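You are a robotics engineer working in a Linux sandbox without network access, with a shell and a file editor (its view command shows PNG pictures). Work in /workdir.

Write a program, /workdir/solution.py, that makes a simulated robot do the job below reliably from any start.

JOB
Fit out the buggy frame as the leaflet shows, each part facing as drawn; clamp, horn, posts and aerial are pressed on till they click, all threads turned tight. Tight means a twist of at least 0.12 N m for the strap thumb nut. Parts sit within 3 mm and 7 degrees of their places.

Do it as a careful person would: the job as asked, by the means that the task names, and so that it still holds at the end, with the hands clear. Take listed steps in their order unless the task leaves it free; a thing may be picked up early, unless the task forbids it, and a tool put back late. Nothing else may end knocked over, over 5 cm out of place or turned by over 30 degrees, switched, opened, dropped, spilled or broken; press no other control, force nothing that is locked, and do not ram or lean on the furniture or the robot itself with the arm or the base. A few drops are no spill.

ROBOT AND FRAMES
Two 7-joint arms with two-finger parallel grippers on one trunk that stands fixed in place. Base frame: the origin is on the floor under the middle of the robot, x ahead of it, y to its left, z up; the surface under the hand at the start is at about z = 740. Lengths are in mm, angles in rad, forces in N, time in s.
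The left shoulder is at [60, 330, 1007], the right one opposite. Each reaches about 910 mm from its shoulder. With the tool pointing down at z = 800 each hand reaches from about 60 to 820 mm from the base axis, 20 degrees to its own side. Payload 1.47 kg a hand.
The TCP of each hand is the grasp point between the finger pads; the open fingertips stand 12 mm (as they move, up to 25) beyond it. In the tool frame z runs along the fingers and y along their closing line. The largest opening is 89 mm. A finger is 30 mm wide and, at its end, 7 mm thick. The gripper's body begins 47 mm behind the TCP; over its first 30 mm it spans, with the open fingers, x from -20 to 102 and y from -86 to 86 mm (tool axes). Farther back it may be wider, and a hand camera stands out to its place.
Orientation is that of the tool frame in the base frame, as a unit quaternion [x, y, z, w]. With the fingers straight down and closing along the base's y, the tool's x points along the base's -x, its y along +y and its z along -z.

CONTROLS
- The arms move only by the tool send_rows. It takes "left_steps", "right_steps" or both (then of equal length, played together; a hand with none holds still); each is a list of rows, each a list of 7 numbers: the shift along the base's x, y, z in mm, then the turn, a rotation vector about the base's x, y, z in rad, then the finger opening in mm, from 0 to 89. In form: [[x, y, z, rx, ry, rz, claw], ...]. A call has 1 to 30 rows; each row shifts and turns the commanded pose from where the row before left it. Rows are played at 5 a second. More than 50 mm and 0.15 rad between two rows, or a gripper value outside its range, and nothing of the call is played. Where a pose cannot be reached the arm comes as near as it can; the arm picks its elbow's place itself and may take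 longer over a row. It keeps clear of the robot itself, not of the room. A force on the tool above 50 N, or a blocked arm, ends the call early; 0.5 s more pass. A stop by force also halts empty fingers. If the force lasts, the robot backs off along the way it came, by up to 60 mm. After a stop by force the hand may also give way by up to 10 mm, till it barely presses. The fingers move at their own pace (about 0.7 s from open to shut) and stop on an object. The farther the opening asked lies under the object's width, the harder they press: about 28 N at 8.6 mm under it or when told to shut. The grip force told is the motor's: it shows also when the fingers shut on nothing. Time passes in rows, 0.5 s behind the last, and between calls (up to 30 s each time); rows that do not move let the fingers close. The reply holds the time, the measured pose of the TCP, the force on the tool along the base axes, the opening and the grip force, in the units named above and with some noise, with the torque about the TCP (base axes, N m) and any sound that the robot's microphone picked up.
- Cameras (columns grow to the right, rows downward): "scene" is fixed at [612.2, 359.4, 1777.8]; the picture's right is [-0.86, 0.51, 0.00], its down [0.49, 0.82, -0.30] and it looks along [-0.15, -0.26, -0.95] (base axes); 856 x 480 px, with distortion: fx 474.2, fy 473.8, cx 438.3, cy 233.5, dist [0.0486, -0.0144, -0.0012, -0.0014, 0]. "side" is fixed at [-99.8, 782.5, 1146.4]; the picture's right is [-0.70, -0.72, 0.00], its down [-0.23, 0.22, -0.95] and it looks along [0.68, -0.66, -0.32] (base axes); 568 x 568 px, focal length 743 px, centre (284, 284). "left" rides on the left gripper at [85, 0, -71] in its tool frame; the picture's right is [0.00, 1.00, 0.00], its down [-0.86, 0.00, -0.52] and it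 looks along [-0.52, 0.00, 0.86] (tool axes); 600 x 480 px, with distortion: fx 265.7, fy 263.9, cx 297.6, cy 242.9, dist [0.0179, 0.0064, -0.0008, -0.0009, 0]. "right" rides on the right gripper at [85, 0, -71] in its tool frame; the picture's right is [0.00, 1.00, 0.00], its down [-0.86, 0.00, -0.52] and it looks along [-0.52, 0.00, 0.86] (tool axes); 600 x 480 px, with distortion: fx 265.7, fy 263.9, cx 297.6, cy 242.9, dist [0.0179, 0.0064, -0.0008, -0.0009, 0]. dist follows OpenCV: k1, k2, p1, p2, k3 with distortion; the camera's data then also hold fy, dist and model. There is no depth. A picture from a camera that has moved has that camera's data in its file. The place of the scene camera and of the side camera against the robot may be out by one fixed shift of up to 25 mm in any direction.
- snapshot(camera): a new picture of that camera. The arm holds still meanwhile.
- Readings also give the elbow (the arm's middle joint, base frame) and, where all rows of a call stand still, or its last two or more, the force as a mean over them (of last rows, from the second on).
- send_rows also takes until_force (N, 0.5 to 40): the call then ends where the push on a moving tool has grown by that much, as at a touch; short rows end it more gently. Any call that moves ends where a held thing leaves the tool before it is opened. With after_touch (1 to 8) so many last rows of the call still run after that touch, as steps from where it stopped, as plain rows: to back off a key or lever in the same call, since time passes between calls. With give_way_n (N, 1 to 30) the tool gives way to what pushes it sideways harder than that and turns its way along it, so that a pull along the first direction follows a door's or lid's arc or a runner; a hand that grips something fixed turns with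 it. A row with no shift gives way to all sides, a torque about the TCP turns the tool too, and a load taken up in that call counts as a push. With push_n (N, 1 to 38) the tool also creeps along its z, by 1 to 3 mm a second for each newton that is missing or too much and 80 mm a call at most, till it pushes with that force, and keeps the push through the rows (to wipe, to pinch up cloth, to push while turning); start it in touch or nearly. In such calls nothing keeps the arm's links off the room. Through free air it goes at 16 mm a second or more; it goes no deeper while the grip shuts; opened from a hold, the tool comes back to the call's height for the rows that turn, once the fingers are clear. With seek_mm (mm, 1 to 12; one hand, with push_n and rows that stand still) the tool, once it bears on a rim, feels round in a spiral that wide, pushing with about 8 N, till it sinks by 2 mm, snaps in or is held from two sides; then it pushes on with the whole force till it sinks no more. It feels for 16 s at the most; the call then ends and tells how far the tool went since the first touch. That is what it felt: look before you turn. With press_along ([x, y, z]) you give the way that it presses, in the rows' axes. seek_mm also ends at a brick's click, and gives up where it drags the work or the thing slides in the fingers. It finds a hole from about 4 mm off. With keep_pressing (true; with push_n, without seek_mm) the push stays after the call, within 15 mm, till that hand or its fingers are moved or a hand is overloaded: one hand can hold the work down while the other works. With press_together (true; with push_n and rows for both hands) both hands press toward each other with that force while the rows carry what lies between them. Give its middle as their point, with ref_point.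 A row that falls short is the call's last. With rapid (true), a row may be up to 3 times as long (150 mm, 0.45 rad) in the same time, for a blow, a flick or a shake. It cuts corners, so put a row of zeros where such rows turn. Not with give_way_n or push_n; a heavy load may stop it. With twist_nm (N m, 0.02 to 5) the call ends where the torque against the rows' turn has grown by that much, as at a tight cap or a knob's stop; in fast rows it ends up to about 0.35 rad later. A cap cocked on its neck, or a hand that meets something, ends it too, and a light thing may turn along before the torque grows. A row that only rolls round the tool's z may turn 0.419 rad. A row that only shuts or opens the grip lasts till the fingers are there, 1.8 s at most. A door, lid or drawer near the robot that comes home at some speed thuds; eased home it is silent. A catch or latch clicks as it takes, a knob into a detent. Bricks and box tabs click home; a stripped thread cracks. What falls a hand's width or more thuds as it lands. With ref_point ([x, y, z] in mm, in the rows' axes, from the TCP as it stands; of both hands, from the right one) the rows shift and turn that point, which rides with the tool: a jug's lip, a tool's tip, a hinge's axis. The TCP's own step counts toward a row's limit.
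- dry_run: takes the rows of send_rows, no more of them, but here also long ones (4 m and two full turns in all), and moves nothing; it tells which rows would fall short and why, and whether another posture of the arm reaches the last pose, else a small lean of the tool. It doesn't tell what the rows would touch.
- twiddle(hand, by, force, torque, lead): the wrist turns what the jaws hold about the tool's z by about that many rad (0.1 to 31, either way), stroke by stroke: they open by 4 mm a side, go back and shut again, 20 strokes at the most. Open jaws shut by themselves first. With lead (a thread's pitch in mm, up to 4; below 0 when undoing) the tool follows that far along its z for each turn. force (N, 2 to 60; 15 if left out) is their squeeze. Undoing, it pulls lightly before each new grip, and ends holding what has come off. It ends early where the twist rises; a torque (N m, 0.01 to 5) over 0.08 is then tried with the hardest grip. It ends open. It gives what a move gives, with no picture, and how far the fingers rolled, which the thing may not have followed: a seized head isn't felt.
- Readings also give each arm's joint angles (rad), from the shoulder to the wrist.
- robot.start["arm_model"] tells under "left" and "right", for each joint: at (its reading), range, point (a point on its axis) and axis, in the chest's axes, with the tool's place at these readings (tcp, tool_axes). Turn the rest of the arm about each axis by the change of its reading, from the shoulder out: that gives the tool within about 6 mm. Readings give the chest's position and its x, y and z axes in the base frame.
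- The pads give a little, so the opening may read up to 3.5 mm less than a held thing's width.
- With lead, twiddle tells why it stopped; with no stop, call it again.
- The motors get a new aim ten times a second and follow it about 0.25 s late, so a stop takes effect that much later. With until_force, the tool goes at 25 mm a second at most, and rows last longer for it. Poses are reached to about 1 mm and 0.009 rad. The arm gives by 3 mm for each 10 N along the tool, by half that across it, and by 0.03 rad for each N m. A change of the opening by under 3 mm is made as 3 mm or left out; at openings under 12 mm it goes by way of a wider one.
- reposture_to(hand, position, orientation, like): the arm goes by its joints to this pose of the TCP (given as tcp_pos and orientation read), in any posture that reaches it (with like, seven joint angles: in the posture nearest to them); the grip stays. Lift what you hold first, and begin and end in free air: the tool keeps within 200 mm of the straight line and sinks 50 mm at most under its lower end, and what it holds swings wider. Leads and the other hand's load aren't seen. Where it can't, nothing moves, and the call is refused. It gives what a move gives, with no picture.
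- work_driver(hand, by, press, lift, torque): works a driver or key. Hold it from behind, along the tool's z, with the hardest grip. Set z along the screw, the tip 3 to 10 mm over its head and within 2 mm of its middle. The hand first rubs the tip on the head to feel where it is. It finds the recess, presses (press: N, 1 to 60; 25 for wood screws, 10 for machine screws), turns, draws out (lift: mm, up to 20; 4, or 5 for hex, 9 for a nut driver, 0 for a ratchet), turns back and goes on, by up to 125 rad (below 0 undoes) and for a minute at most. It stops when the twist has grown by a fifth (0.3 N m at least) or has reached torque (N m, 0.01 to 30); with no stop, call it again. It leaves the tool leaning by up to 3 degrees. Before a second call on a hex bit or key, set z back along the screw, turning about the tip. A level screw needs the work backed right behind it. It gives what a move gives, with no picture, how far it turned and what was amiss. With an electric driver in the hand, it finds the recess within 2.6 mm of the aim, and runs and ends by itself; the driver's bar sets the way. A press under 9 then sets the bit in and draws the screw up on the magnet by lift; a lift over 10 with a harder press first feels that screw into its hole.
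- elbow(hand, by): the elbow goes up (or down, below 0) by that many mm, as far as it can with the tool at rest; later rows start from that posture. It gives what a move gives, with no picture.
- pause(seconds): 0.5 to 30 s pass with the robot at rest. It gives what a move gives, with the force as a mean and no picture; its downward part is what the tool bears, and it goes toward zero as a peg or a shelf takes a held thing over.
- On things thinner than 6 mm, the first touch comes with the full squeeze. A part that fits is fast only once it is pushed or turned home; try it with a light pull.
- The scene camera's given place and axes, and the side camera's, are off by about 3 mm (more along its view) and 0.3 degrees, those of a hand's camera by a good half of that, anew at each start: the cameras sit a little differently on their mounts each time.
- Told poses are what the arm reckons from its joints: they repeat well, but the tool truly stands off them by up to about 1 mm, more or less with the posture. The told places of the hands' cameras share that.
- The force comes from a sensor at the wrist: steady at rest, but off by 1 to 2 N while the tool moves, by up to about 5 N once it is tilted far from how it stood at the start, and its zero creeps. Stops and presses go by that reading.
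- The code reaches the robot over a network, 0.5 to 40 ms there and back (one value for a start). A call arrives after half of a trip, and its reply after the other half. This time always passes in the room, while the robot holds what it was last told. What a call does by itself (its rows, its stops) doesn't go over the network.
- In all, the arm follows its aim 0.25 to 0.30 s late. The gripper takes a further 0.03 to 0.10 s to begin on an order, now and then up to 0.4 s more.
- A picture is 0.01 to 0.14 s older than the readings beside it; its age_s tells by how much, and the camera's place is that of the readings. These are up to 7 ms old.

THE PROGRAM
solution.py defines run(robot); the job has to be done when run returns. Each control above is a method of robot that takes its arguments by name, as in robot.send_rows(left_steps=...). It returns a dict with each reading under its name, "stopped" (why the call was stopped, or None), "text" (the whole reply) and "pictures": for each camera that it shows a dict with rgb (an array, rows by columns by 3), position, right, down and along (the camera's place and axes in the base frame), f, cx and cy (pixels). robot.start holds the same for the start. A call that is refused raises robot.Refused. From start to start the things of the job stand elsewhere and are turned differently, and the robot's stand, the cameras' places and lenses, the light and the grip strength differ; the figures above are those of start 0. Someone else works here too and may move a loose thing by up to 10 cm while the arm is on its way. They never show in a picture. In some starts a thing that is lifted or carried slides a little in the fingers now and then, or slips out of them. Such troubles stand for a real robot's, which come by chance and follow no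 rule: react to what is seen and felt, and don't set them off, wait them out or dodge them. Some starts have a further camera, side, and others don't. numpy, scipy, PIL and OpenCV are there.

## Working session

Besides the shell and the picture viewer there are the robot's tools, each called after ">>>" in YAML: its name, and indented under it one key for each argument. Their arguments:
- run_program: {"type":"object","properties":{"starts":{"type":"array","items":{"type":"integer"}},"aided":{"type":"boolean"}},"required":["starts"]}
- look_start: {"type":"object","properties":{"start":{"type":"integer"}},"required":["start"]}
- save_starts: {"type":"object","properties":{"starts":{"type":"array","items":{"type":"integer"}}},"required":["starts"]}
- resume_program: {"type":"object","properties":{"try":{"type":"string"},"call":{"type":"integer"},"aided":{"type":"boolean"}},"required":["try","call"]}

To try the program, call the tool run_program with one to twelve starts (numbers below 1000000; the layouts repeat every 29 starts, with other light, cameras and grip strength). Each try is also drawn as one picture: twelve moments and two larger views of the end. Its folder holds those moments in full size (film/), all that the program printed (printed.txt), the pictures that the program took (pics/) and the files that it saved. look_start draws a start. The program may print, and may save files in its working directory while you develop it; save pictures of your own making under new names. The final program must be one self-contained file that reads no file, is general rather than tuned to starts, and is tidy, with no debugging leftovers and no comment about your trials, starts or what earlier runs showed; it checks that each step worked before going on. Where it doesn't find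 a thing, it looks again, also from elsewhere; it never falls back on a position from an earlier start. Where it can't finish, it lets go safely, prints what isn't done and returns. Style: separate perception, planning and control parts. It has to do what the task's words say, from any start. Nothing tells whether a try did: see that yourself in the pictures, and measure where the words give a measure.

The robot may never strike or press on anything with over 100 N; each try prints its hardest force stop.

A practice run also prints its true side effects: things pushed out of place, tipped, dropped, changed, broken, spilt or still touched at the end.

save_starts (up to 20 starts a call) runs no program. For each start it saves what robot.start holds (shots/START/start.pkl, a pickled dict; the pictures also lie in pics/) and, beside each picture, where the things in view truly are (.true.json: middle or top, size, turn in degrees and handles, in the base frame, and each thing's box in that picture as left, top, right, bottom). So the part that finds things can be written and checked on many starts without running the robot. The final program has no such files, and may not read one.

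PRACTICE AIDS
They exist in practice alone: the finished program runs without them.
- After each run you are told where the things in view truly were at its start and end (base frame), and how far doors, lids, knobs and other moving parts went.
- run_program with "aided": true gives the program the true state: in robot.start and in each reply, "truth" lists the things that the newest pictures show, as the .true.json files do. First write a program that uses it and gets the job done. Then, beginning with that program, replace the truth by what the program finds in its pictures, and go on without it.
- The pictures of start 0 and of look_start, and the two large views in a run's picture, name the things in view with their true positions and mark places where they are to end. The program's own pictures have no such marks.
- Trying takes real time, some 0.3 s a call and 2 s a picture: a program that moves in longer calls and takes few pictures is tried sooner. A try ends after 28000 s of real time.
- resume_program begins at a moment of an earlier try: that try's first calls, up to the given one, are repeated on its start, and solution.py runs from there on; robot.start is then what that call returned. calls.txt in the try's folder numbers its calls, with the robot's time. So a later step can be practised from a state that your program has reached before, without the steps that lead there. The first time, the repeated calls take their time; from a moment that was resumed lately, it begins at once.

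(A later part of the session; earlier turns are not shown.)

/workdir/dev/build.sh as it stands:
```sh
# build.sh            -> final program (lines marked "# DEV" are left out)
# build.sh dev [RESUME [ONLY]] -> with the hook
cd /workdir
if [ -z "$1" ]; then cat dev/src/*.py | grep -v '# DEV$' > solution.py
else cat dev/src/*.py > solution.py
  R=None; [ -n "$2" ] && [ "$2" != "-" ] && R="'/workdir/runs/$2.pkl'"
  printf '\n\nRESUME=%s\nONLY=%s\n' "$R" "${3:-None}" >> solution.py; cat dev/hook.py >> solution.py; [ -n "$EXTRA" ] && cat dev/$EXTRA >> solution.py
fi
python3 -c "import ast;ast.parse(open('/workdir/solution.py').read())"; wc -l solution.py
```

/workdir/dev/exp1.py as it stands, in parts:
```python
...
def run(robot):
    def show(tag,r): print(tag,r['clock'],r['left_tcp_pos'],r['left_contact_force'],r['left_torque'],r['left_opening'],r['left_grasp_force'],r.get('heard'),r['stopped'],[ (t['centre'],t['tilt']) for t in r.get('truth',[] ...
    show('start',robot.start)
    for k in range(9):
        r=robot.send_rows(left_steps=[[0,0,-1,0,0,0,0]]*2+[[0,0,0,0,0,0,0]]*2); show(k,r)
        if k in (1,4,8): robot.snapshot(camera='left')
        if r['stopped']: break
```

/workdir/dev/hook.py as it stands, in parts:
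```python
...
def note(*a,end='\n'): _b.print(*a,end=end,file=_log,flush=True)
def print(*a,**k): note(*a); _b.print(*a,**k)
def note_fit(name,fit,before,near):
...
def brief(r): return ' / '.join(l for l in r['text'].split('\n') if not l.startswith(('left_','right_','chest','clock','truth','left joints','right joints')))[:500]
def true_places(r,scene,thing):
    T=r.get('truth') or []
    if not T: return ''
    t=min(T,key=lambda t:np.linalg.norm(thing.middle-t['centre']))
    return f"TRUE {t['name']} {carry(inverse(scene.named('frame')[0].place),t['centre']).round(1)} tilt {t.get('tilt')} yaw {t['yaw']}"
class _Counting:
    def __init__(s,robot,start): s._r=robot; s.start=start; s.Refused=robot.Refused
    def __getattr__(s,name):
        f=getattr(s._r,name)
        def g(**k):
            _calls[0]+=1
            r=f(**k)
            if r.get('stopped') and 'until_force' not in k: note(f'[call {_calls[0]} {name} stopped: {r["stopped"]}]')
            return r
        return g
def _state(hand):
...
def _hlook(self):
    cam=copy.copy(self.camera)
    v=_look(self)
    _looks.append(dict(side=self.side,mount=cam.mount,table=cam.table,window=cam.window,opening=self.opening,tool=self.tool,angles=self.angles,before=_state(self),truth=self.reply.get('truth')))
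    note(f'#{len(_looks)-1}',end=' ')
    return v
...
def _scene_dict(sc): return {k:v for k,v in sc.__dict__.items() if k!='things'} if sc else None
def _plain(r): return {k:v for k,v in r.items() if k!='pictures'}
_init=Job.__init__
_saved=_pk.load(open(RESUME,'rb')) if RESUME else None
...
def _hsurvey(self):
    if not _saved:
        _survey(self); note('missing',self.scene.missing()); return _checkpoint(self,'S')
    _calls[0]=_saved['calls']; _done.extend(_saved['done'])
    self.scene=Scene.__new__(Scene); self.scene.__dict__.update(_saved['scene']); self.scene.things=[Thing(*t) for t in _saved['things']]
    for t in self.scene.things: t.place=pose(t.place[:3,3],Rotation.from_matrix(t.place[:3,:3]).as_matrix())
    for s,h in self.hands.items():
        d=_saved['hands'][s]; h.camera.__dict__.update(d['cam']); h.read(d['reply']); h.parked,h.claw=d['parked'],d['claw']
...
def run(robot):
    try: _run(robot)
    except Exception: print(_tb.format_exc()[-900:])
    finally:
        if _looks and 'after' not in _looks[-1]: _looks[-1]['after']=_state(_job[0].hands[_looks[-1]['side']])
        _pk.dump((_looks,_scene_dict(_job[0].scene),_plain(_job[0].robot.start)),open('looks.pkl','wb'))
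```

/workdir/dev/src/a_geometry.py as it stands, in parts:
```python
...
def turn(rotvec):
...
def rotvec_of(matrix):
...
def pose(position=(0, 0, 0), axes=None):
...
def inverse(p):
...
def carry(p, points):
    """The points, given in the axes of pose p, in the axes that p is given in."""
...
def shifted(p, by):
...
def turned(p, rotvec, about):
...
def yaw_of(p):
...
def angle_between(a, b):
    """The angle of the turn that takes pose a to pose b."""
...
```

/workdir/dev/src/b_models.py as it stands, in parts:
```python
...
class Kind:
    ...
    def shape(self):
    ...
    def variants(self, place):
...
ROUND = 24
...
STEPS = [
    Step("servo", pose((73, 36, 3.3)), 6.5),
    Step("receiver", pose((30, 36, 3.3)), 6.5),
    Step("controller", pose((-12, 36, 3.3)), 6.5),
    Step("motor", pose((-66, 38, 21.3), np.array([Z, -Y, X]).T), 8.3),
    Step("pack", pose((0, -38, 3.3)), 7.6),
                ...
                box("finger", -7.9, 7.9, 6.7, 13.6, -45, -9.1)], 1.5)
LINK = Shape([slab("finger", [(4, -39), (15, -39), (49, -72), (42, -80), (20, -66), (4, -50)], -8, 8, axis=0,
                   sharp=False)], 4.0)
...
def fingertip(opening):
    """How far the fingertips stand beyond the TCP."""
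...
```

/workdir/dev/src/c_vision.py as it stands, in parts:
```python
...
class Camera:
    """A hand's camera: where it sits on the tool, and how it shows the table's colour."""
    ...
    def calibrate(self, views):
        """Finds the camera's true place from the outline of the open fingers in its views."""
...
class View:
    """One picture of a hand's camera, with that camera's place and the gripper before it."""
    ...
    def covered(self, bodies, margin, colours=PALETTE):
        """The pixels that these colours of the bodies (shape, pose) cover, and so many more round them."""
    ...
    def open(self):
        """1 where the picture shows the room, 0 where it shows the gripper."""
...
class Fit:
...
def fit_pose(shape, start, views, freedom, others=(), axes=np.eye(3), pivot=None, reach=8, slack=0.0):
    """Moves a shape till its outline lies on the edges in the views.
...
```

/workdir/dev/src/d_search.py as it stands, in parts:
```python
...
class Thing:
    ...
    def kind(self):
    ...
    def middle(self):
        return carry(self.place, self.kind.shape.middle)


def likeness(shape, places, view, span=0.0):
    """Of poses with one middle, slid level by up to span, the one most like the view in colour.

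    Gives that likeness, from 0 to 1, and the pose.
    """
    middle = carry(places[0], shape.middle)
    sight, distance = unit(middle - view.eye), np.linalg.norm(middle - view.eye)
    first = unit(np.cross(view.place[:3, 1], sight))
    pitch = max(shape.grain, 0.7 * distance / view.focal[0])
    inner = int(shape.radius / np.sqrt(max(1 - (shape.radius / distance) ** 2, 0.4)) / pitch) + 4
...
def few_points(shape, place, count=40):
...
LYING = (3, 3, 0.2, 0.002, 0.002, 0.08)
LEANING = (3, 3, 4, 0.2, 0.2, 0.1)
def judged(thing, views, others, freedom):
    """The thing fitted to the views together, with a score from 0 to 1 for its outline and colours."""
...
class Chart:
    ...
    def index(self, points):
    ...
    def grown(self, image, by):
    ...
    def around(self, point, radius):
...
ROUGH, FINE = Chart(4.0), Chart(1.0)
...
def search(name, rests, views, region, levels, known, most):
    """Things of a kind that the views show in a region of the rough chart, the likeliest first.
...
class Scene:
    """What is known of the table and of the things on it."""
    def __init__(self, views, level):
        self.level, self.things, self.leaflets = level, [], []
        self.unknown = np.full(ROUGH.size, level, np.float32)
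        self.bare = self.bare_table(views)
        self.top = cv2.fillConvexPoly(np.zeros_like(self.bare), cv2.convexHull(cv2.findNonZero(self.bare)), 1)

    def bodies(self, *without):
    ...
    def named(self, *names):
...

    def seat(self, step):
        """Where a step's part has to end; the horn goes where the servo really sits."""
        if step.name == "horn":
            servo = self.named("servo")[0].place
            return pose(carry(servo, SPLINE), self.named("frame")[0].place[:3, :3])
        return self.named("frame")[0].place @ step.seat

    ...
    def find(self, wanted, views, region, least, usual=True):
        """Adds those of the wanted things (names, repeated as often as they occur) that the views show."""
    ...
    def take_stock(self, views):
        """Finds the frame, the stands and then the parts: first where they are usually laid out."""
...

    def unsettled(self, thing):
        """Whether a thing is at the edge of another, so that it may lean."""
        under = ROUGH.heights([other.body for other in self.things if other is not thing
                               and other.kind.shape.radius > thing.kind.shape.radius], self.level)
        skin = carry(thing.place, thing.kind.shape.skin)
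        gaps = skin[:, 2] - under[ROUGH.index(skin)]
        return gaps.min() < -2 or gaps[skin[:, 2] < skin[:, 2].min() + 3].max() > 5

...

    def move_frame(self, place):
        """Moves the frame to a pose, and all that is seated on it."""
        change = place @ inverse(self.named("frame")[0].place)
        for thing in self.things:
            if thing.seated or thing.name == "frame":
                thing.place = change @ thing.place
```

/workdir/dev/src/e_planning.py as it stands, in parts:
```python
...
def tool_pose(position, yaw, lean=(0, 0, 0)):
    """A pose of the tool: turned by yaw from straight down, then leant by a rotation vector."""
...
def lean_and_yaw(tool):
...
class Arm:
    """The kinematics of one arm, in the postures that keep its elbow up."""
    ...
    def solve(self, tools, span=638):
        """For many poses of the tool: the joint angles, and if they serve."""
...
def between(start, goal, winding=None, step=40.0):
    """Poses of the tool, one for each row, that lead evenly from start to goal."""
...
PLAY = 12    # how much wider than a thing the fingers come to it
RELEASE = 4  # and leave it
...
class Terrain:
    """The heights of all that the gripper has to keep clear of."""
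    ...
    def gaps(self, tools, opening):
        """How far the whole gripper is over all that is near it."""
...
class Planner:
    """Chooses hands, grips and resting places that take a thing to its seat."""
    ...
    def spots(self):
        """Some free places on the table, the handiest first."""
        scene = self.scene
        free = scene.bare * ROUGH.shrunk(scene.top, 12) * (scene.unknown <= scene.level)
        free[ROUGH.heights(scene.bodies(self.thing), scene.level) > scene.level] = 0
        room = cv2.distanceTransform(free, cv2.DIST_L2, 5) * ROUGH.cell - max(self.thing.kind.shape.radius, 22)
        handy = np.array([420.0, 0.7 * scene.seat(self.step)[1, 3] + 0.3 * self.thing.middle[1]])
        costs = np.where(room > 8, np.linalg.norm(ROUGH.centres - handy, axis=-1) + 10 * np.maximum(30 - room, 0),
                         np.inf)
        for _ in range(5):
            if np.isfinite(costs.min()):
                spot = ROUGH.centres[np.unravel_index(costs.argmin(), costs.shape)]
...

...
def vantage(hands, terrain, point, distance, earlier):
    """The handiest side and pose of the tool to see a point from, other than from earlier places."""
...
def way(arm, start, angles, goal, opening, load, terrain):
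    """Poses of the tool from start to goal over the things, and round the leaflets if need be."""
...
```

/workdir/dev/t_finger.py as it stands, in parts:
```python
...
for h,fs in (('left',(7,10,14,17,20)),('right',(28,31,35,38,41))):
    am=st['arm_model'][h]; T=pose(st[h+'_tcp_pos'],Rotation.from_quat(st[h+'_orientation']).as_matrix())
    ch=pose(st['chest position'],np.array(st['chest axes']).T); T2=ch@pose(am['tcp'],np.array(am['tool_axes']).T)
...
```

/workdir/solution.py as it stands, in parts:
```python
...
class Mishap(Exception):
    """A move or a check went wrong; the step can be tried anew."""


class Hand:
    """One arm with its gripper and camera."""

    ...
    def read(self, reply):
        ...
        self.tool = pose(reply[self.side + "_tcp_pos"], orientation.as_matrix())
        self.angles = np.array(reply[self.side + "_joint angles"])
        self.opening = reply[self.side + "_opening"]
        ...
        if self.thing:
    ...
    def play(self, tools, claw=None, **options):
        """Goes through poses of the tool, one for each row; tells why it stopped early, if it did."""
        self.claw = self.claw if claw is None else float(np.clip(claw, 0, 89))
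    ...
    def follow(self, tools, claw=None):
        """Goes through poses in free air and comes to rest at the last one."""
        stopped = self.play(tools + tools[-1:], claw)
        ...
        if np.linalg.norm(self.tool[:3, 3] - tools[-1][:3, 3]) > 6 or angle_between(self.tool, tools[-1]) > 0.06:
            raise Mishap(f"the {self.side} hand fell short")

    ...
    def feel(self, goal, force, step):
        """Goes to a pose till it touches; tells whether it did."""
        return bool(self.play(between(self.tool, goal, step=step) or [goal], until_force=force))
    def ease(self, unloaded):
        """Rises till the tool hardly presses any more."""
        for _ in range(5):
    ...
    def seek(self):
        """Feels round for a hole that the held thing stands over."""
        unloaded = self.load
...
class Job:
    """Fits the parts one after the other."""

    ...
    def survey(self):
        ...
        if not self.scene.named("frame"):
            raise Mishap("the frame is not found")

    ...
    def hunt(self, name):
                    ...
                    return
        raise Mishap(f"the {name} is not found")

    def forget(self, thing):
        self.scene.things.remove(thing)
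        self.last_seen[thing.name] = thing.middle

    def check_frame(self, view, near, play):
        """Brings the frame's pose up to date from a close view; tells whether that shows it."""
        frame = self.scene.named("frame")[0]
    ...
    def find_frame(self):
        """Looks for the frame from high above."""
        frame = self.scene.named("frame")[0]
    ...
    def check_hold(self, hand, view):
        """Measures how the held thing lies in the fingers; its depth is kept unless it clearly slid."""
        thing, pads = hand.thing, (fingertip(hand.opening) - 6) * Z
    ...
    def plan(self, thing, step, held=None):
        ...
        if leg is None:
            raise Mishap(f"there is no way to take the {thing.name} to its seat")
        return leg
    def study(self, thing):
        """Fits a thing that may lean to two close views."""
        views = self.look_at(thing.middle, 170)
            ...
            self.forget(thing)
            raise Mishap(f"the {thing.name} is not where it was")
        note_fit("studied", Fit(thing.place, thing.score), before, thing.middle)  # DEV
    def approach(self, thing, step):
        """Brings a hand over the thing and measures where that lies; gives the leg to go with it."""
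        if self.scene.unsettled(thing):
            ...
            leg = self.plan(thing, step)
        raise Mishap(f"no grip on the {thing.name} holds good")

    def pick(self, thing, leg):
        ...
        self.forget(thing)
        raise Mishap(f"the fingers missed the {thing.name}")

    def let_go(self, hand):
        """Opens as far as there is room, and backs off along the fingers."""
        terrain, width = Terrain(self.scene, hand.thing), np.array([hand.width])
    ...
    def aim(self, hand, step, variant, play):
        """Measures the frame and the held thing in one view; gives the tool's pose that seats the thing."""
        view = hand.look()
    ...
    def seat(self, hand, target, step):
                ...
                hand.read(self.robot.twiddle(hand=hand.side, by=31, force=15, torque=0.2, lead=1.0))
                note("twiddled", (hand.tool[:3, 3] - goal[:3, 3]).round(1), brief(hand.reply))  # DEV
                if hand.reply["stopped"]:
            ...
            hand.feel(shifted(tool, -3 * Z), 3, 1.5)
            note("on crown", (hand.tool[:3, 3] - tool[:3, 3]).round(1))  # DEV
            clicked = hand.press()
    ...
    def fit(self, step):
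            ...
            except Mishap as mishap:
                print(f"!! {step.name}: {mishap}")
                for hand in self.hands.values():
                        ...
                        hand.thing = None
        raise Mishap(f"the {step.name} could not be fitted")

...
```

```bash
cd /workdir; cp dev/src/f_control.py dev/f_control_old.txt; python3 - <<'EOF'
import re
p='/workdir/dev/src/d_search.py'; s=open(p).read()
s=s.replace('''        self.level, self.things, self.leaflets = level, [], []
''','''        self.level, self.things, self.leaflets = level, [], []
        self.lost = {}  # for each name, the places where such a thing went missing
''')
s=s.replace('''    def seat(self, step):
''','''    def forget(self, thing):
        self.things.remove(thing)
        self.lost.setdefault(thing.name, []).append(thing.middle)

    def seat(self, step):
''')
old=s[s.index('    def unsettled(self, thing):'):s.index('    def move_frame(self, place):')]
new='''    def ground(self, thing):
        """The heights of the table and of the larger things that a thing might lie on."""
        return ROUGH.heights([other.body for other in self.things
                              if other.kind.shape.radius > thing.kind.shape.radius], self.level)

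    def unsettled(self, thing):
        """Whether a thing is at the edge of another, so that it may lean."""
        ground, skin = self.ground(thing), carry(thing.place, thing.kind.shape.skin)
        cells, heights = ROUGH.index(skin), skin[:, 2]
        return ((heights - ROUGH.grown(ground, 4)[cells]).min() < -2
                or (heights - ground[cells])[heights < heights.min() + 3].max() > 5)

    def refit(self, thing, views):
        """Brings a thing's pose up to date from close views, its lean too if there are several."""
        others = self.bodies(thing)
        best = judged(thing, views, others, LYING)
        rivals = [Thing(thing.name, turned(thing.place, np.pi * Z, thing.middle))]
        if best.score < 0.6:
            rivals += search(thing.name, thing.kind.rests, views, ROUGH.around(thing.middle, 30),
                             self.ground(thing), others, 2)[:2]
        for rival in rivals:
            rival = judged(rival, views, others, LYING)
            best = rival if rival.score > best.score + 0.06 else best
        lying, tilts = best, [np.zeros(3)] * (len(views) > 1)
        if tilts and thing.kind.shape.radius < 25:
            tilts += [angle * turn(Z * way * np.pi / 3) @ X for angle in (0.35, 0.8) for way in range(6)]
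        for tilt in tilts:
            leaning = Thing(thing.name, turned(lying.place, tilt, lying.middle))
            for _ in range(2):
                leaning = judged(leaning, views, others, LEANING)
            lowest = carry(leaning.place, thing.kind.shape.corners)[:, 2].min()
            if leaning.score > max(best.score, lying.score + 0.04) and lowest > self.level - 1.5:
                best = leaning
        if best.score > 0.38:
            thing.place, thing.score = best.place, best.score
        return best.score > 0.38

    def review(self, view, centre, *without):
        """Follows the loose things round a point that have moved, and forgets those that are gone."""
        for thing in self.named("rack", "cradle", *(step.name for step in STEPS)):
            if thing.seated or thing in without or np.linalg.norm(thing.middle - centre) > 160:
                continue
            nearer = [other.body for other in self.things
                      if other is not thing and other.middle[2] > thing.middle[2] - 3]
            shown = view.read(view.open * (1 - view.covered(nearer, 0)), few_points(*thing.body)[None]).mean()
            if shown > 0.75 and likeness(thing.kind.shape, [thing.place], view, 8)[0] < 0.2:
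                note("    review:", thing.name, "has moved")  # DEV
                self.forget(thing)
                self.find([thing.name], [view], ROUGH.around(thing.middle, 130), 0.55)

'''
s=s.replace(old,new)
s=s.replace('''        return carry(self.place, self.kind.shape.middle)


def likeness''','''        return carry(self.place, self.kind.shape.middle)

    def misfit(self, seat):
        """How far it is off a seat: in mm at its middle, and as an angle."""
        nearest = min(self.kind.variants(seat), key=lambda place: angle_between(place, self.place))
        angle = angle_between(nearest, self.place)
        if self.kind.turns == ROUND:
            angle = np.arccos(np.clip(seat[:3, 2] @ self.place[:3, 2], -1, 1))
        return np.linalg.norm(self.middle - carry(nearest, self.kind.shape.middle)), angle


def likeness''')
open(p,'w').write(s)
p='/workdir/dev/src/b_models.py'; s=open(p).read()
s=s.replace("[(4, -39), (15, -39), (49, -72), (42, -80), (20, -66), (4, -50)]","[(4, -39), (15, -39), (44, -70), (40, -80), (20, -66), (4, -50)]")
open(p,'w').write(s)
EOF
cat > dev/src/f_control.py <<'EOF'


# ======================================================================================
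# Control
# ======================================================================================

TABLE = 740.0
TIGHT = 0.18   # N m, the twist that the thumb nuts are turned to
PITCH = 1.0    # mm, of their thread
PRESS = 39     # N, the push that a clicking part gets


class Mishap(Exception):
    """A move or a check went wrong; the step can be tried anew."""


class Hand:
    """One arm with its gripper and camera."""

    def __init__(self, robot, side):
        self.robot, self.side = robot, side
        self.out = 1 if side == "left" else -1
        self.arm, self.camera = Arm(robot.start, side), Camera()
        self.thing = self.hold = self.width = None  # what it holds, its pose in the tool's axes, its width
        self.square = False                         # whether that grip is good for seating the thing
        self.parked = self.clicked = False
        self.claw = 89.0
        self.read(robot.start)

    def read(self, reply):
        self.reply = reply
        orientation = Rotation.from_quat(reply[self.side + "_orientation"])
        self.tool = pose(reply[self.side + "_tcp_pos"], orientation.as_matrix())
        self.angles = np.array(reply[self.side + "_joint angles"])
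        self.opening = reply[self.side + "_opening"]
        self.load = reply[self.side + "_contact_force"][2]
        self.clicked |= any(sound in str(reply.get("heard")) for sound in ("snap", "click"))
        if self.thing:
            self.thing.place = self.tool @ self.hold

    def order(self, control, **arguments):
        """Uses one of the robot's controls; tells why it stopped early, if it did."""
        try:
            self.read(getattr(self.robot, control)(**arguments))
        except self.robot.Refused as refusal:
            raise Mishap(f"the robot refused: {refusal}") from refusal
        return self.reply["stopped"]

    @property
    def bereft(self):
        """Whether the thing that it should hold has left the fingers."""
        return self.thing is not None and self.opening < self.width - min(6, self.width / 2)

    def play(self, tools, claw=None, **options):
        """Goes through poses of the tool, one for each row; tells why it stopped early, if it did."""
        self.claw = self.claw if claw is None else float(np.clip(claw, 0, 89))
        self.parked = False
        rows = [[*(b[:3, 3] - a[:3, 3]), *rotvec_of(b[:3, :3] @ a[:3, :3].T), self.claw]
                for a, b in zip([self.tool] + tools, tools)]
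        for first in range(0, len(rows), 30):
            stopped = self.order("send_rows", **{self.side + "_steps": rows[first:first + 30]}, **options)
            if self.bereft:
                raise Mishap(f"the {self.thing.name} slipped out of the fingers")
            if stopped:
                return stopped
        return None

    def follow(self, tools, claw=None):
        """Goes through poses in free air and comes to rest at the last one."""
        stopped = self.play(tools + tools[-1:], claw)
        if stopped:
            raise Mishap(f"the {self.side} hand was {stopped}")
        if np.linalg.norm(self.tool[:3, 3] - tools[-1][:3, 3]) > 6 or angle_between(self.tool, tools[-1]) > 0.06:
            raise Mishap(f"the {self.side} hand fell short")

    def go(self, goal, claw=None, step=30):
        self.follow(between(self.tool, goal, step=step) or [goal], claw)

    def feel(self, goal, force, step):
        """Goes to a pose till it touches; tells whether it did."""
        return bool(self.play(between(self.tool, goal, step=step) or [goal], until_force=force))

    def ease(self, unloaded):
        """Rises till the tool hardly presses any more."""
        for _ in range(5):
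            if self.load > unloaded + 2.5:
                note("ease", self.load, unloaded, self.tool[:3, 3])  # DEV
                self.play([shifted(self.tool, 0.45 * (self.load - unloaded) * Z)] * 2)

    def seek(self):
        """Feels round for a hole that the held thing stands over."""
        unloaded = self.load
        self.play([self.tool] * 4, push_n=10, seek_mm=4, press_along=[0, 0, -1])
        self.order("pause", seconds=0.5)
        self.ease(unloaded)

    def press(self):
        """Presses straight down, from a touch, unless a click was heard already; tells whether one was."""
        unloaded = self.load
        for _ in range(2):
            if not self.clicked:
                self.feel(shifted(self.tool, -45 * Z), PRESS, 1.5)
                note("press", self.reply[self.side + "_contact_force"], brief(self.reply))  # DEV
                self.ease(unloaded)
        return self.clicked

    def grip(self, claw):
        self.play([self.tool] * 2, claw)

    def look(self):
        picture = self.robot.snapshot(camera=self.side)["pictures"][self.side]
        return View(picture, self.camera, self.tool, self.opening)

    def raise_elbow(self):
        if abs(self.angles[2]) > 0.5:
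            self.order("elbow", hand=self.side, by=150)


class Lookout:
    """Takes the hands about, and keeps the scene up to date with their cameras."""

    # Where the left hand looks from at first: place, yaw and lean. The right one mirrors it.
    SURVEY = [((340, 130, 980), 0, 0), ((340, 390, 980), 0.6, 0), ((540, 300, 1000), 1.57, 0),
              ((540, 50, 1000), 1.57, 0), ((590, 130, 1040), 3.14, 0.42), ((590, 400, 1040), 3.14, 0.42)]

    def __init__(self, robot):
        self.robot = robot
        self.hands = {side: Hand(robot, side) for side in ("left", "right")}
        self.scene = None

    @property
    def holder(self):
        return next((hand for hand in self.hands.values() if hand.thing), None)

    def travel(self, hand, goal, claw=None):
        for other in self.hands.values():
            if other is not hand:
                self.park(other)
        self.move(hand, goal, claw)

    def move(self, hand, goal, claw=None):
        hand.raise_elbow()
        if self.scene is None:
            winding = hand.arm.winding(hand.tool, hand.angles, goal, hand.arm.solve(goal[None])[0][0])
            tools = between(hand.tool, goal, winding)
        else:
            load = few_points(hand.thing.kind.shape, hand.hold, 150) if hand.thing else None
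            opening = hand.opening if claw is None else max(claw, hand.opening)
            tools = way(hand.arm, hand.tool, hand.angles, goal, opening, load, Terrain(self.scene, hand.thing))
        hand.follow(tools or [goal], claw)

    def park(self, hand):
        if not hand.parked:
            yaw = hand.out * np.clip(hand.out * lean_and_yaw(hand.tool)[1], 0.5, 3.0)
            self.move(hand, tool_pose((330, 490 * hand.out, 1000), yaw))
            hand.parked = True

    def survey(self):
        """Looks the table over with both hands, and finds the things on it."""
        views = []
        for hand in self.hands.values():
            own = []
            for (x, y, z), yaw, lean in self.SURVEY:
                self.travel(hand, tool_pose((x, y * hand.out, z), yaw * hand.out, -lean * Y), 89)
                own.append(hand.look())
            hand.camera.calibrate(own)
            views += own
        self.scene = Scene(views, TABLE)
        self.scene.take_stock(views)
        if not self.scene.named("frame"):
            raise Mishap("the frame is not found")

    def look_at(self, point, distance, earlier=()):
        """A view of a point, if a hand can get one; a hand that holds something keeps the turn."""
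        hands = [self.holder] if self.holder else self.hands.values()
        for farther in (0, 60):
            hand, tool = vantage(hands, Terrain(self.scene, hands[0].thing if self.holder else None), point,
                                 distance + farther, [view.eye for view in earlier])
            if hand:
                self.travel(hand, tool, None if hand.thing else 89)
                return [hand.look()]
        return []

    def hunt(self, name):
        """Looks for a thing round where it went missing, and then all over the table."""
        scene = self.scene
        lost = [np.r_[place[:2], scene.level] for place in scene.lost.get(name, [])]
        false_leads = [a for a in lost if sum(np.linalg.norm(a - b) < 15 for b in lost) > 2]
        middle = np.r_[scene.named("frame")[0].middle[:2], scene.level]
        points = [middle + (x, y, 0) for x in (-220, -30, 160) for y in (-350, -120, 110, 340)]
        points.sort(key=lambda point: np.linalg.norm(point - (lost or [middle])[-1]))
        views = []
        for point in 2 * lost[-1:] + points:
            views = views[-1:] + self.look_at(point, 250, views[-1:])
            if views:
                scene.review(views[-1], point)
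                region = ROUGH.around(point, 220) * ROUGH.grown(scene.top, 24) * (scene.unknown < scene.level + 60)
                for place in false_leads:
                    region *= 1 - ROUGH.around(place, 25)
                if found := scene.find([name], views[-1:], region, 0.5, usual=False):
                    note("hunted", name, found[0].middle.round(), round(found[0].score, 2))  # DEV
                    return self.study(found[0])
        raise Mishap(f"the {name} is not found")

    def study(self, thing):
        """Fits a thing that may lean to two close views."""
        views = self.look_at(thing.middle, 170)
        views += self.look_at(thing.middle, 170, views)
        before = thing.place  # DEV
        if views and not self.scene.refit(thing, views):
            self.lose(thing, views)
        note_fit("studied", Fit(thing.place, thing.score), before, thing.middle); note(true_places(self, thing))  # DEV

    def lose(self, thing, views):
        """Gives up a thing's place, and looks for it in the views round there."""
        self.scene.forget(thing)
        self.scene.find([thing.name], views, ROUGH.around(thing.middle, 130), 0.6)
        raise Mishap(f"the {thing.name} is not where it was")

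    def check_frame(self, view, near, play):
        """Brings the frame's pose up to date from a close view; tells whether that shows it."""
        frame = self.scene.named("frame")[0]
        fit = fit_pose(frame.kind.shape, frame.place, [view], play * np.array([1, 1, 0.2, 0.001, 0.001, 0.006]),
                       [view.gripper + self.scene.bodies(frame)], pivot=carry(inverse(frame.place), near),
                       reach=int(3 + 4 * play))
        note_fit("frame", fit, frame.place, near)  # DEV
        if fit.share > 0.3:
            self.scene.move_frame(fit.place)
        return fit.share > 0.3

    def find_frame(self):
        """Looks for the frame from high above."""
        frame = self.scene.named("frame")[0]
        found = search("frame", frame.kind.rests, self.look_at(frame.middle, 300), ROUGH.around(frame.middle, 170),
                       np.full(ROUGH.size, self.scene.level), [], 4)
        if found and found[0].score > 0.3:
            note_fit("found frame", Fit(found[0].place, found[0].score), frame.place, frame.middle)  # DEV
            self.scene.move_frame(found[0].place)

    def check_hold(self, hand, view):
        """Measures how the held thing lies in the fingers; its depth is kept unless it clearly slid."""
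        thing, pads = hand.thing, (fingertip(hand.opening) - 6) * Z
        others, pivot = [view.gripper + self.scene.bodies(thing)], carry(inverse(hand.hold), pads)
        firm, slid = (fit_pose(thing.kind.shape, thing.place, [view], freedom, others, hand.tool[:3, :3], pivot, reach)
                      for freedom, reach in (((1.5, 0.6, 0.15, 0.012, 0.05, 0.015), 10),
                                             ((4, 0.6, 4, 0.02, 0.2, 0.02), 24)))
        [note_fit(n, Fit(inverse(hand.tool) @ f.place, f.share, f.count), hand.hold, pads) for n, f in (("firm", firm), ("slid", slid))]  # DEV
        fit = slid if slid.share > firm.share + 0.15 else firm
        if fit.share > 0.4:
            hand.hold, thing.place = inverse(hand.tool) @ fit.place, fit.place
        note(true_places(self, thing))  # DEV
        if fit.share > 0.4 and fit is slid:
            raise Mishap(f"the {thing.name} slid in the fingers")


class Handler(Lookout):
    """Picks things up and puts them down."""

    def __init__(self, robot):
        super().__init__(robot)
        self.shunned = []  # poses of the tool that went wrong with the present part

    def plan(self, thing, step):
        """The next leg for a thing, lying or held."""
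        for square in (True, False)[bool(self.holder and not self.holder.square):]:
            if leg := Planner(self.hands, self.scene, thing, step, self.shunned, square).plan():
                return leg
        if not self.holder:
            self.scene.forget(thing)
        raise Mishap(f"there is no way to take the {thing.name} to its seat")

    def approach(self, thing, step):
        """Brings a hand over the thing and measures where that lies; gives the leg to go with it."""
        if self.scene.unsettled(thing):
            self.study(thing)
        leg = self.plan(thing, step)
        for _ in range(4):
            hand, before = self.hands[leg.side], thing.place
            over, terrain = leg.source @ leg.grip @ pose(-60 * Z), Terrain(self.scene, thing)
            claws = np.minimum(leg.width + np.array([34, 24, PLAY, 6]), 89)
            self.travel(hand, over, next((c for c in claws if terrain.gaps(over[None], c) > 4), claws[-1]))
            view = hand.look()
            self.scene.review(view, thing.middle, thing)
            if not self.scene.refit(thing, [view]):
                self.lose(thing, [view])
            note_fit("lying", Fit(thing.place, thing.score), before, thing.middle); note(true_places(self, thing))  # DEV
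            leg.source = thing.place @ inverse(before) @ leg.source
            if (np.linalg.norm(thing.place[:3, 3] - before[:3, 3]) < 12 and angle_between(thing.place, before) < 0.2
                    and Terrain(self.scene, thing).room(leg.source @ leg.grip, leg.width)):
                return leg
            leg = self.plan(thing, step)
        raise Mishap(f"no grip on the {thing.name} holds good")

    def pick(self, thing, leg):
        """Grips a thing, lifts it and measures how it is held."""
        hand, goal = self.hands[leg.side], leg.source @ leg.grip
        note(f"== {thing.name}: {leg.side} w{leg.width:.1f} last {leg.last} square {leg.square} cost {leg.cost:.1f} t={hand.reply['clock']}", [round(np.degrees(np.arccos(np.clip(-(p @ leg.grip)[2, 2], -1, 1)))) for p in (leg.source, leg.target)], end=" ")  # DEV
        wide = leg.width + Terrain(self.scene, thing).room(goal, leg.width)
        hand.go(goal @ pose(-45 * Z), wide)
        touched = hand.feel(goal, 4, 4)
        if np.linalg.norm(hand.tool[:3, 3] - goal[:3, 3]) < 3:
            if touched:
                hand.go(shifted(hand.tool, 0.8 * Z))
            hand.grip(0)
            note("grip", hand.opening, touched)  # DEV
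            least = leg.width - min(4, leg.width / 2) if leg.square else 2
            if least < hand.opening < leg.width + 2.5:
                off = carry(inverse(hand.tool), goal[:3, 3]) * (1, 0, 1)
                hand.thing, hand.hold = thing, pose(off) @ inverse(leg.grip)
                hand.width, hand.square = leg.width if leg.square else hand.opening + 1, leg.square
                hand.follow(between(hand.tool, shifted(hand.tool, 16 * Z), step=6) + [shifted(hand.tool, 45 * Z)])
                return self.check_hold(hand, hand.look())
            hand.grip(wide)
        note("missed by", (hand.tool[:3, 3] - goal[:3, 3]).round(1))  # DEV
        self.shunned.append(goal)
        self.scene.forget(thing)
        hand.go(hand.tool @ pose(-60 * Z))
        raise Mishap(f"the fingers missed the {thing.name}")

    def let_go(self, hand):
        """Opens as far as there is room, and backs off along the fingers."""
        room = Terrain(self.scene, hand.thing).room(hand.tool, hand.width)
        hand.thing = None
        hand.grip(hand.width + max(room, RELEASE))
        hand.follow([hand.tool @ pose(-back * Z) for back in (5, 15, 35, 60)])

    def put(self, hand, target):
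        """Sets the held thing down on the table."""
        self.travel(hand, shifted(target, 30 * Z) @ inverse(hand.hold))
        view = hand.look()
        self.scene.review(view, hand.thing.middle, hand.thing)
        self.check_hold(hand, view)
        goal = target @ inverse(hand.hold)
        hand.go(shifted(goal, 8 * Z))
        touched = hand.feel(shifted(goal, -2 * Z), 3, 1)
        note("put", touched, (hand.tool[:3, 3] - goal[:3, 3]).round(1))  # DEV
        self.let_go(hand)

    def put_aside(self, hand, target):
        """Sets the held thing down on the table, and looks how it came to rest."""
        thing = hand.thing
        self.put(hand, target)
        self.scene.forget(thing)
        views = self.look_at(thing.middle, 170)
        views += self.look_at(thing.middle, 170, views)
        for found in self.scene.find([thing.name], views, ROUGH.around(thing.middle, 50), 0.55, usual=False):
            self.scene.refit(found, views)
            self.scene.lost[thing.name].pop()
            note("rests", round(found.score, 2), found.place[2, :3].round(2), true_places(self, found))  # DEV


class Job(Handler):
    """Fits the parts one after the other."""

    def aim(self, hand, step, variant, play):
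        """Measures the frame and the held thing in one view; gives the tool's pose that seats the thing."""
        view = hand.look()
        if not self.check_frame(view, self.scene.seat(step)[:3, 3], play) and play > 1:
            self.find_frame()
            raise Mishap("the frame is not where it was")
        self.check_hold(hand, view)
        return self.scene.seat(step) @ variant @ inverse(hand.hold)

    def align(self, hand, step, variant):
        """Brings the held thing right over its seat; gives the tool's pose that seats it."""
        self.travel(hand, shifted(self.scene.seat(step) @ variant, (step.entry + 25) * Z) @ inverse(hand.hold))
        goal = self.aim(hand, step, variant, 3)
        for _ in range(3):
            hand.go(shifted(goal, (step.entry + 4) * Z))
            goal = self.aim(hand, step, variant, 0.5)
            if np.linalg.norm(hand.tool[:2, 3] - goal[:2, 3]) < 0.8 and angle_between(hand.tool, goal) < 0.02:
                break
        hand.go(shifted(goal, (step.entry + 3) * Z))
        return goal

    def lower(self, hand, step, variant):
        """Lowers the held thing into its seat; gives the height that it then still has to go down."""
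        most = {None: 3, "click": 0.65 * step.entry, "thread": step.entry + 2}[step.fastening]
        for _ in range(2):
            goal = self.align(hand, step, variant)
            hand.feel(shifted(goal, -8 * Z), 4, 1.5)
            note("down", (hand.tool[:3, 3] - goal[:3, 3]).round(1), hand.reply[hand.side + "_contact_force"])  # DEV
            if hand.tool[2, 3] - goal[2, 3] > most and step.fastening != "thread":
                hand.seek()
                note("sought", (hand.tool[:3, 3] - goal[:3, 3]).round(1))  # DEV
            if hand.tool[2, 3] - goal[2, 3] <= most or hand.clicked:
                return hand.tool[2, 3] - goal[2, 3]
            hand.go(shifted(hand.tool, (step.entry + 10) * Z), step=6)
        hand.square = False
        self.shunned.append(goal)
        raise Mishap(f"the {step.name} does not go into its seat")

    def tighten(self, hand, step):
        """Turns the nut in the fingers down its stud till it is tight."""
        nut, rolled = hand.thing, 0.0
        hand.thing = None
        for _ in range(4):
            stopped = hand.order("twiddle", hand=hand.side, by=31, force=15, torque=TIGHT, lead=PITCH)
            note("twiddled", (hand.tool[:3, 3] - self.scene.seat(step)[:3, 3]).round(1), brief(hand.reply))  # DEV
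            rolled += hand.reply["fingers rolled"]
            hand.claw = hand.width + 8
            if stopped:
                break
            self.check_frame(hand.look(), nut.middle, 2)
            nut.place = self.scene.seat(step)
            hand.feel(tool_pose(nut.place[:3, 3] + (fingertip(hand.width) + 2.5) * Z,
                                lean_and_yaw(hand.tool)[1]), 4, 1.5)
        hand.thing = nut
        self.let_go(hand)
        return bool(stopped) and "torque" in stopped

    def press_crown(self, hand, step):
        """Presses a part home with the tips of the shut fingers; tells whether it clicked."""
        tool = tool_pose(carry(self.scene.seat(step), step.crown) + fingertip(0) * Z, lean_and_yaw(hand.tool)[1])
        self.travel(hand, shifted(tool, 40 * Z), 0)
        hand.go(shifted(tool, (step.entry + 4) * Z))
        hand.feel(shifted(tool, -3 * Z), 3, 1.5)
        note("on crown", (hand.tool[:3, 3] - tool[:3, 3]).round(1))  # DEV
        clicked = hand.press()
        note("pressed", clicked, (hand.tool[:3, 3] - tool[:3, 3]).round(1))  # DEV
        hand.go(shifted(hand.tool, 45 * Z))
        hand.grip(60)
        return clicked

    def confirm(self, hand, thing, step, height=0.0):
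        """Measures a thing that was let go on its seat, so high over it; tells whether it sits right."""
        views = [hand.look()]
        self.check_frame(views[0], thing.middle, 3)
        seat = shifted(self.scene.seat(step), height * Z)
        for least in (0.55, 0.0):
            thing.place = seat
            seen = self.scene.refit(thing, views)
            off, angle = thing.misfit(seat)
            note_fit("seated", Fit(thing.place, thing.score * seen), seat, thing.middle); note(true_places(self, thing))  # DEV
            if seen and thing.score > least and off < 2.5 and angle < 0.09:
                return True
            if least:
                views += self.look_at(thing.middle, 170, views)
        if not seen:
            self.lose(thing, views)
        return False

    def seat(self, hand, target, step):
        """Sets the held thing into its seat and makes it fast."""
        thing, hand.clicked = hand.thing, False
        height = self.lower(hand, step, inverse(self.scene.seat(step)) @ target)
        if step.fastening == "thread":
            done = self.tighten(hand, step)
        elif step.fastening == "click" and not step.crown:
            done = hand.press()
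            self.let_go(hand)
        else:
            self.let_go(hand)
            done = hand.clicked or self.confirm(hand, thing, step, height * bool(step.crown))
            done = done and (not step.crown or self.press_crown(hand, step))
        if not done:
            raise Mishap(f"the {thing.name} is not home")
        if step.fastening:
            thing.place = self.scene.seat(step)
        thing.seated = True
        if step.fastening:
            self.check_frame(hand.look(), thing.middle, 3)
            note(true_places(self, thing))  # DEV

    def advance(self, step):
        """Takes a step's part one leg on its way."""
        if self.holder:
            leg = self.plan(self.holder.thing, step)
        else:
            if all(thing.seated for thing in self.scene.named(step.name)):
                self.hunt(step.name)
            thing = min((thing for thing in self.scene.named(step.name) if not thing.seated),
                        key=lambda thing: np.linalg.norm(thing.middle - self.scene.seat(step)[:3, 3]))
            leg = self.approach(thing, step)
            self.pick(thing, leg)
        if leg.last:
            self.seat(self.holder, leg.target, step)
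        else:
            self.put_aside(self.holder, leg.target)

    def is_done(self, step):
        return any(thing.seated and thing.misfit(self.scene.seat(step))[0] < 10
                   for thing in self.scene.named(step.name))

    def fit(self, step):
        """Takes a step's part to its seat, anew after each mishap."""
        self.shunned = []
        for _ in range(12):
            try:
                self.advance(step)
            except Mishap as mishap:
                print(f"{step.name}: {mishap}")
                if hand := self.holder:
                    hand.order("pause", seconds=0.5)
                    if hand.bereft:
                        self.scene.forget(hand.thing)
                        hand.thing = None
            if self.is_done(step):
                return
        raise Mishap(f"the {step.name} could not be fitted")

    def withdraw(self):
        """Puts down what is still held, and takes both hands clear."""
        for _ in range(3):
            try:
                if hand := self.holder:
                    leg = Planner(self.hands, self.scene, hand.thing, None, square=False).plan()
                    if leg and not hand.bereft:
                        self.put(hand, leg.target)
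                    hand.thing = None
                for hand in self.hands.values():
                    self.park(hand)
                return
            except Mishap as mishap:
                print(f"withdrawing: {mishap}")


def run(robot):
    job, left = Job(robot), list(STEPS)
    try:
        job.survey()
        while left:
            job.fit(left[0])
            left.pop(0)
    except Mishap as mishap:
        print(f"Giving up: {mishap}.")
    job.withdraw()
    print(f"Not done: {', '.join(step.name for step in left)}." if left else "All parts are fitted.")
EOF
python3 - <<'EOF'
p='/workdir/dev/src/e_planning.py'; s=open(p).read()
s=s.replace("        handy = np.array([420.0, 0.7 * scene.seat(self.step)[1, 3] + 0.3 * self.thing.middle[1]])","        handy = np.array([420.0, 0.7 * scene.seat(self.step)[1, 3] + 0.3 * self.thing.middle[1]])")
open(p,'w').write(s)
p='/workdir/dev/src/f_control.py'; s=open(p).read()
s=s.replace("    def withdraw(self):","    def withdraw(self, step):").replace("hand.thing, None, square=False)","hand.thing, step, square=False)").replace("    job.withdraw()\n","    job.withdraw(left[0] if left else None)\n")
open(p,'w').write(s)
p='/workdir/dev/hook.py'; s=open(p).read()
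old=s[s.index('def true_places'):s.index('class _Counting')]
new='''_TRUE={'servo':'steering servo','receiver':'receiver','controller':'speed controller','motor':'buggy motor','pack':'drive pack','horn':'servo horn','clamp':'motor clamp','buffer':'front buffer','strap':'pack strap','brace':'buffer brace','nut':'strap thumb nut','tall stay':'tall blue damper stay','short stay':'short red damper stay','post':'body post'}
_truth=[[]]
def true_places(job,thing):
    T=[t for t in _truth[0] if t['name']==_TRUE.get(thing.name)]
    if not T: return ''
    t=min(T,key=lambda t:np.linalg.norm(thing.middle-t['centre']))
    c=carry(thing.place,thing.kind.shape.corners); tilt=np.degrees(np.arccos(np.clip(thing.place[2,2],-1,1)))
    return f"TRUE {(t['centre']-thing.middle).round(1)} tilt {t.get('tilt')}/{tilt:.0f} yaw {t['yaw']}/{np.degrees(yaw_of(thing.place)):.0f}"
'''
s=s.replace(old,new)
s=s.replace("""            r=f(**k)
""","""            r=f(**k)
            if r.get('truth'): _truth[0]=r['truth']
            if r.get('heard') and r['heard']!='snap': note(f'[call {_calls[0]} heard {r["heard"]}]')
""")
s=s.replace("truth=self.reply.get('truth')))","truth=_truth[0]))")
s=s.replace("""if r.get('stopped') and 'until_force' not in k: note(f'[call {_calls[0]} {name} stopped: {r["stopped"]}]')""","""if r.get('stopped') and not any(w in r['stopped'] for w in ('as much as was asked','it sank and bears','torque asked')): note(f'[call {_calls[0]} {name} stopped: {r["stopped"]}]')""")
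s=s.replace("""    self.scene=Scene.__new__(Scene); self.scene.__dict__.update(_saved['scene'])""","""    self.scene=Scene.__new__(Scene); self.scene.__dict__.update(_saved['scene'])""")
s=s.replace("""def print(*a,**k): note(*a); _b.print(*a,**k)""","""def print(*a,**k): note('\\n!!',*a,f'(call {_calls[0]})'); _b.print(*[str(x)[:110] for x in a],**k)""")
s=s.replace("except Exception: print(_tb.format_exc()[-900:])","except Exception: note(_tb.format_exc()); _b.print(_tb.format_exc()[-300:])")
open(p,'w').write(s)
EOF
bash dev/build.sh dev; python3 - <<'EOF'
import pickle
l,sc,st=pickle.load(open('/workdir/runs/021_start0/looks.pkl','rb'))
print(l[-1]['truth'][:2]); print(st.keys())
d=pickle.load(open('/workdir/runs/020_start0/state9.pkl','rb')); print(d['hands']['left']['reply'].keys())
EOF
ls runs/020_start0 runs/021_start0
```

```text
2129 solution.py
[{'name': 'buggy motor', 'centre': [622.0, 174.0, 762.0], 'size': [63.0, 36.0, 36.0], 'yaw': -91.0, 'tilt': 11, 'foot_top_z': [740.0, 783.0]}, {'name': 'speed controller', 'centre': [618.0, 114.0, 755.0], 'size': [34.0, 32.0, 23.0], 'yaw': -92.0, 'tilt': 0, 'foot_top_z': [744.0, 767.0]}]
dict_keys(['stopped', 'text', 'clock', 'left_tcp_pos', 'left_orientation', 'left_contact_force', 'left_torque', 'left_opening', 'left_grasp_force', 'left_joint angles', 'left_elbow', 'right_tcp_pos', 'right_orientation', 'right_contact_force', 'right_torque', 'right_opening', 'right_grasp_force', 'right_joint angles', 'right_elbow', 'chest position', 'chest axes', 'truth', 'arm_model'])
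dict_keys(['stopped', 'text', 'clock', 'left_tcp_pos', 'left_orientation', 'left_contact_force', 'left_torque', 'left_opening', 'left_grasp_force', 'left_joint angles', 'left_elbow', 'right_tcp_pos', 'right_orientation', 'right_contact_force', 'right_torque', 'right_opening', 'right_grasp_force', 'right_joint angles', 'right_elbow', "left joints allow a turn about the tool's z of", 'chest position', 'chest axes', 'truth'])
runs/020_start0:
calls.txt
film
film.png
log.txt
looks.pkl
pics
printed.txt
solution.py
state10.pkl
state11.pkl
state7.pkl
state8.pkl
state9.pkl

runs/021_start0:
calls.txt
film
film.png
log.txt
looks.pkl
pics
printed.txt
solution.py
state12.pkl
```

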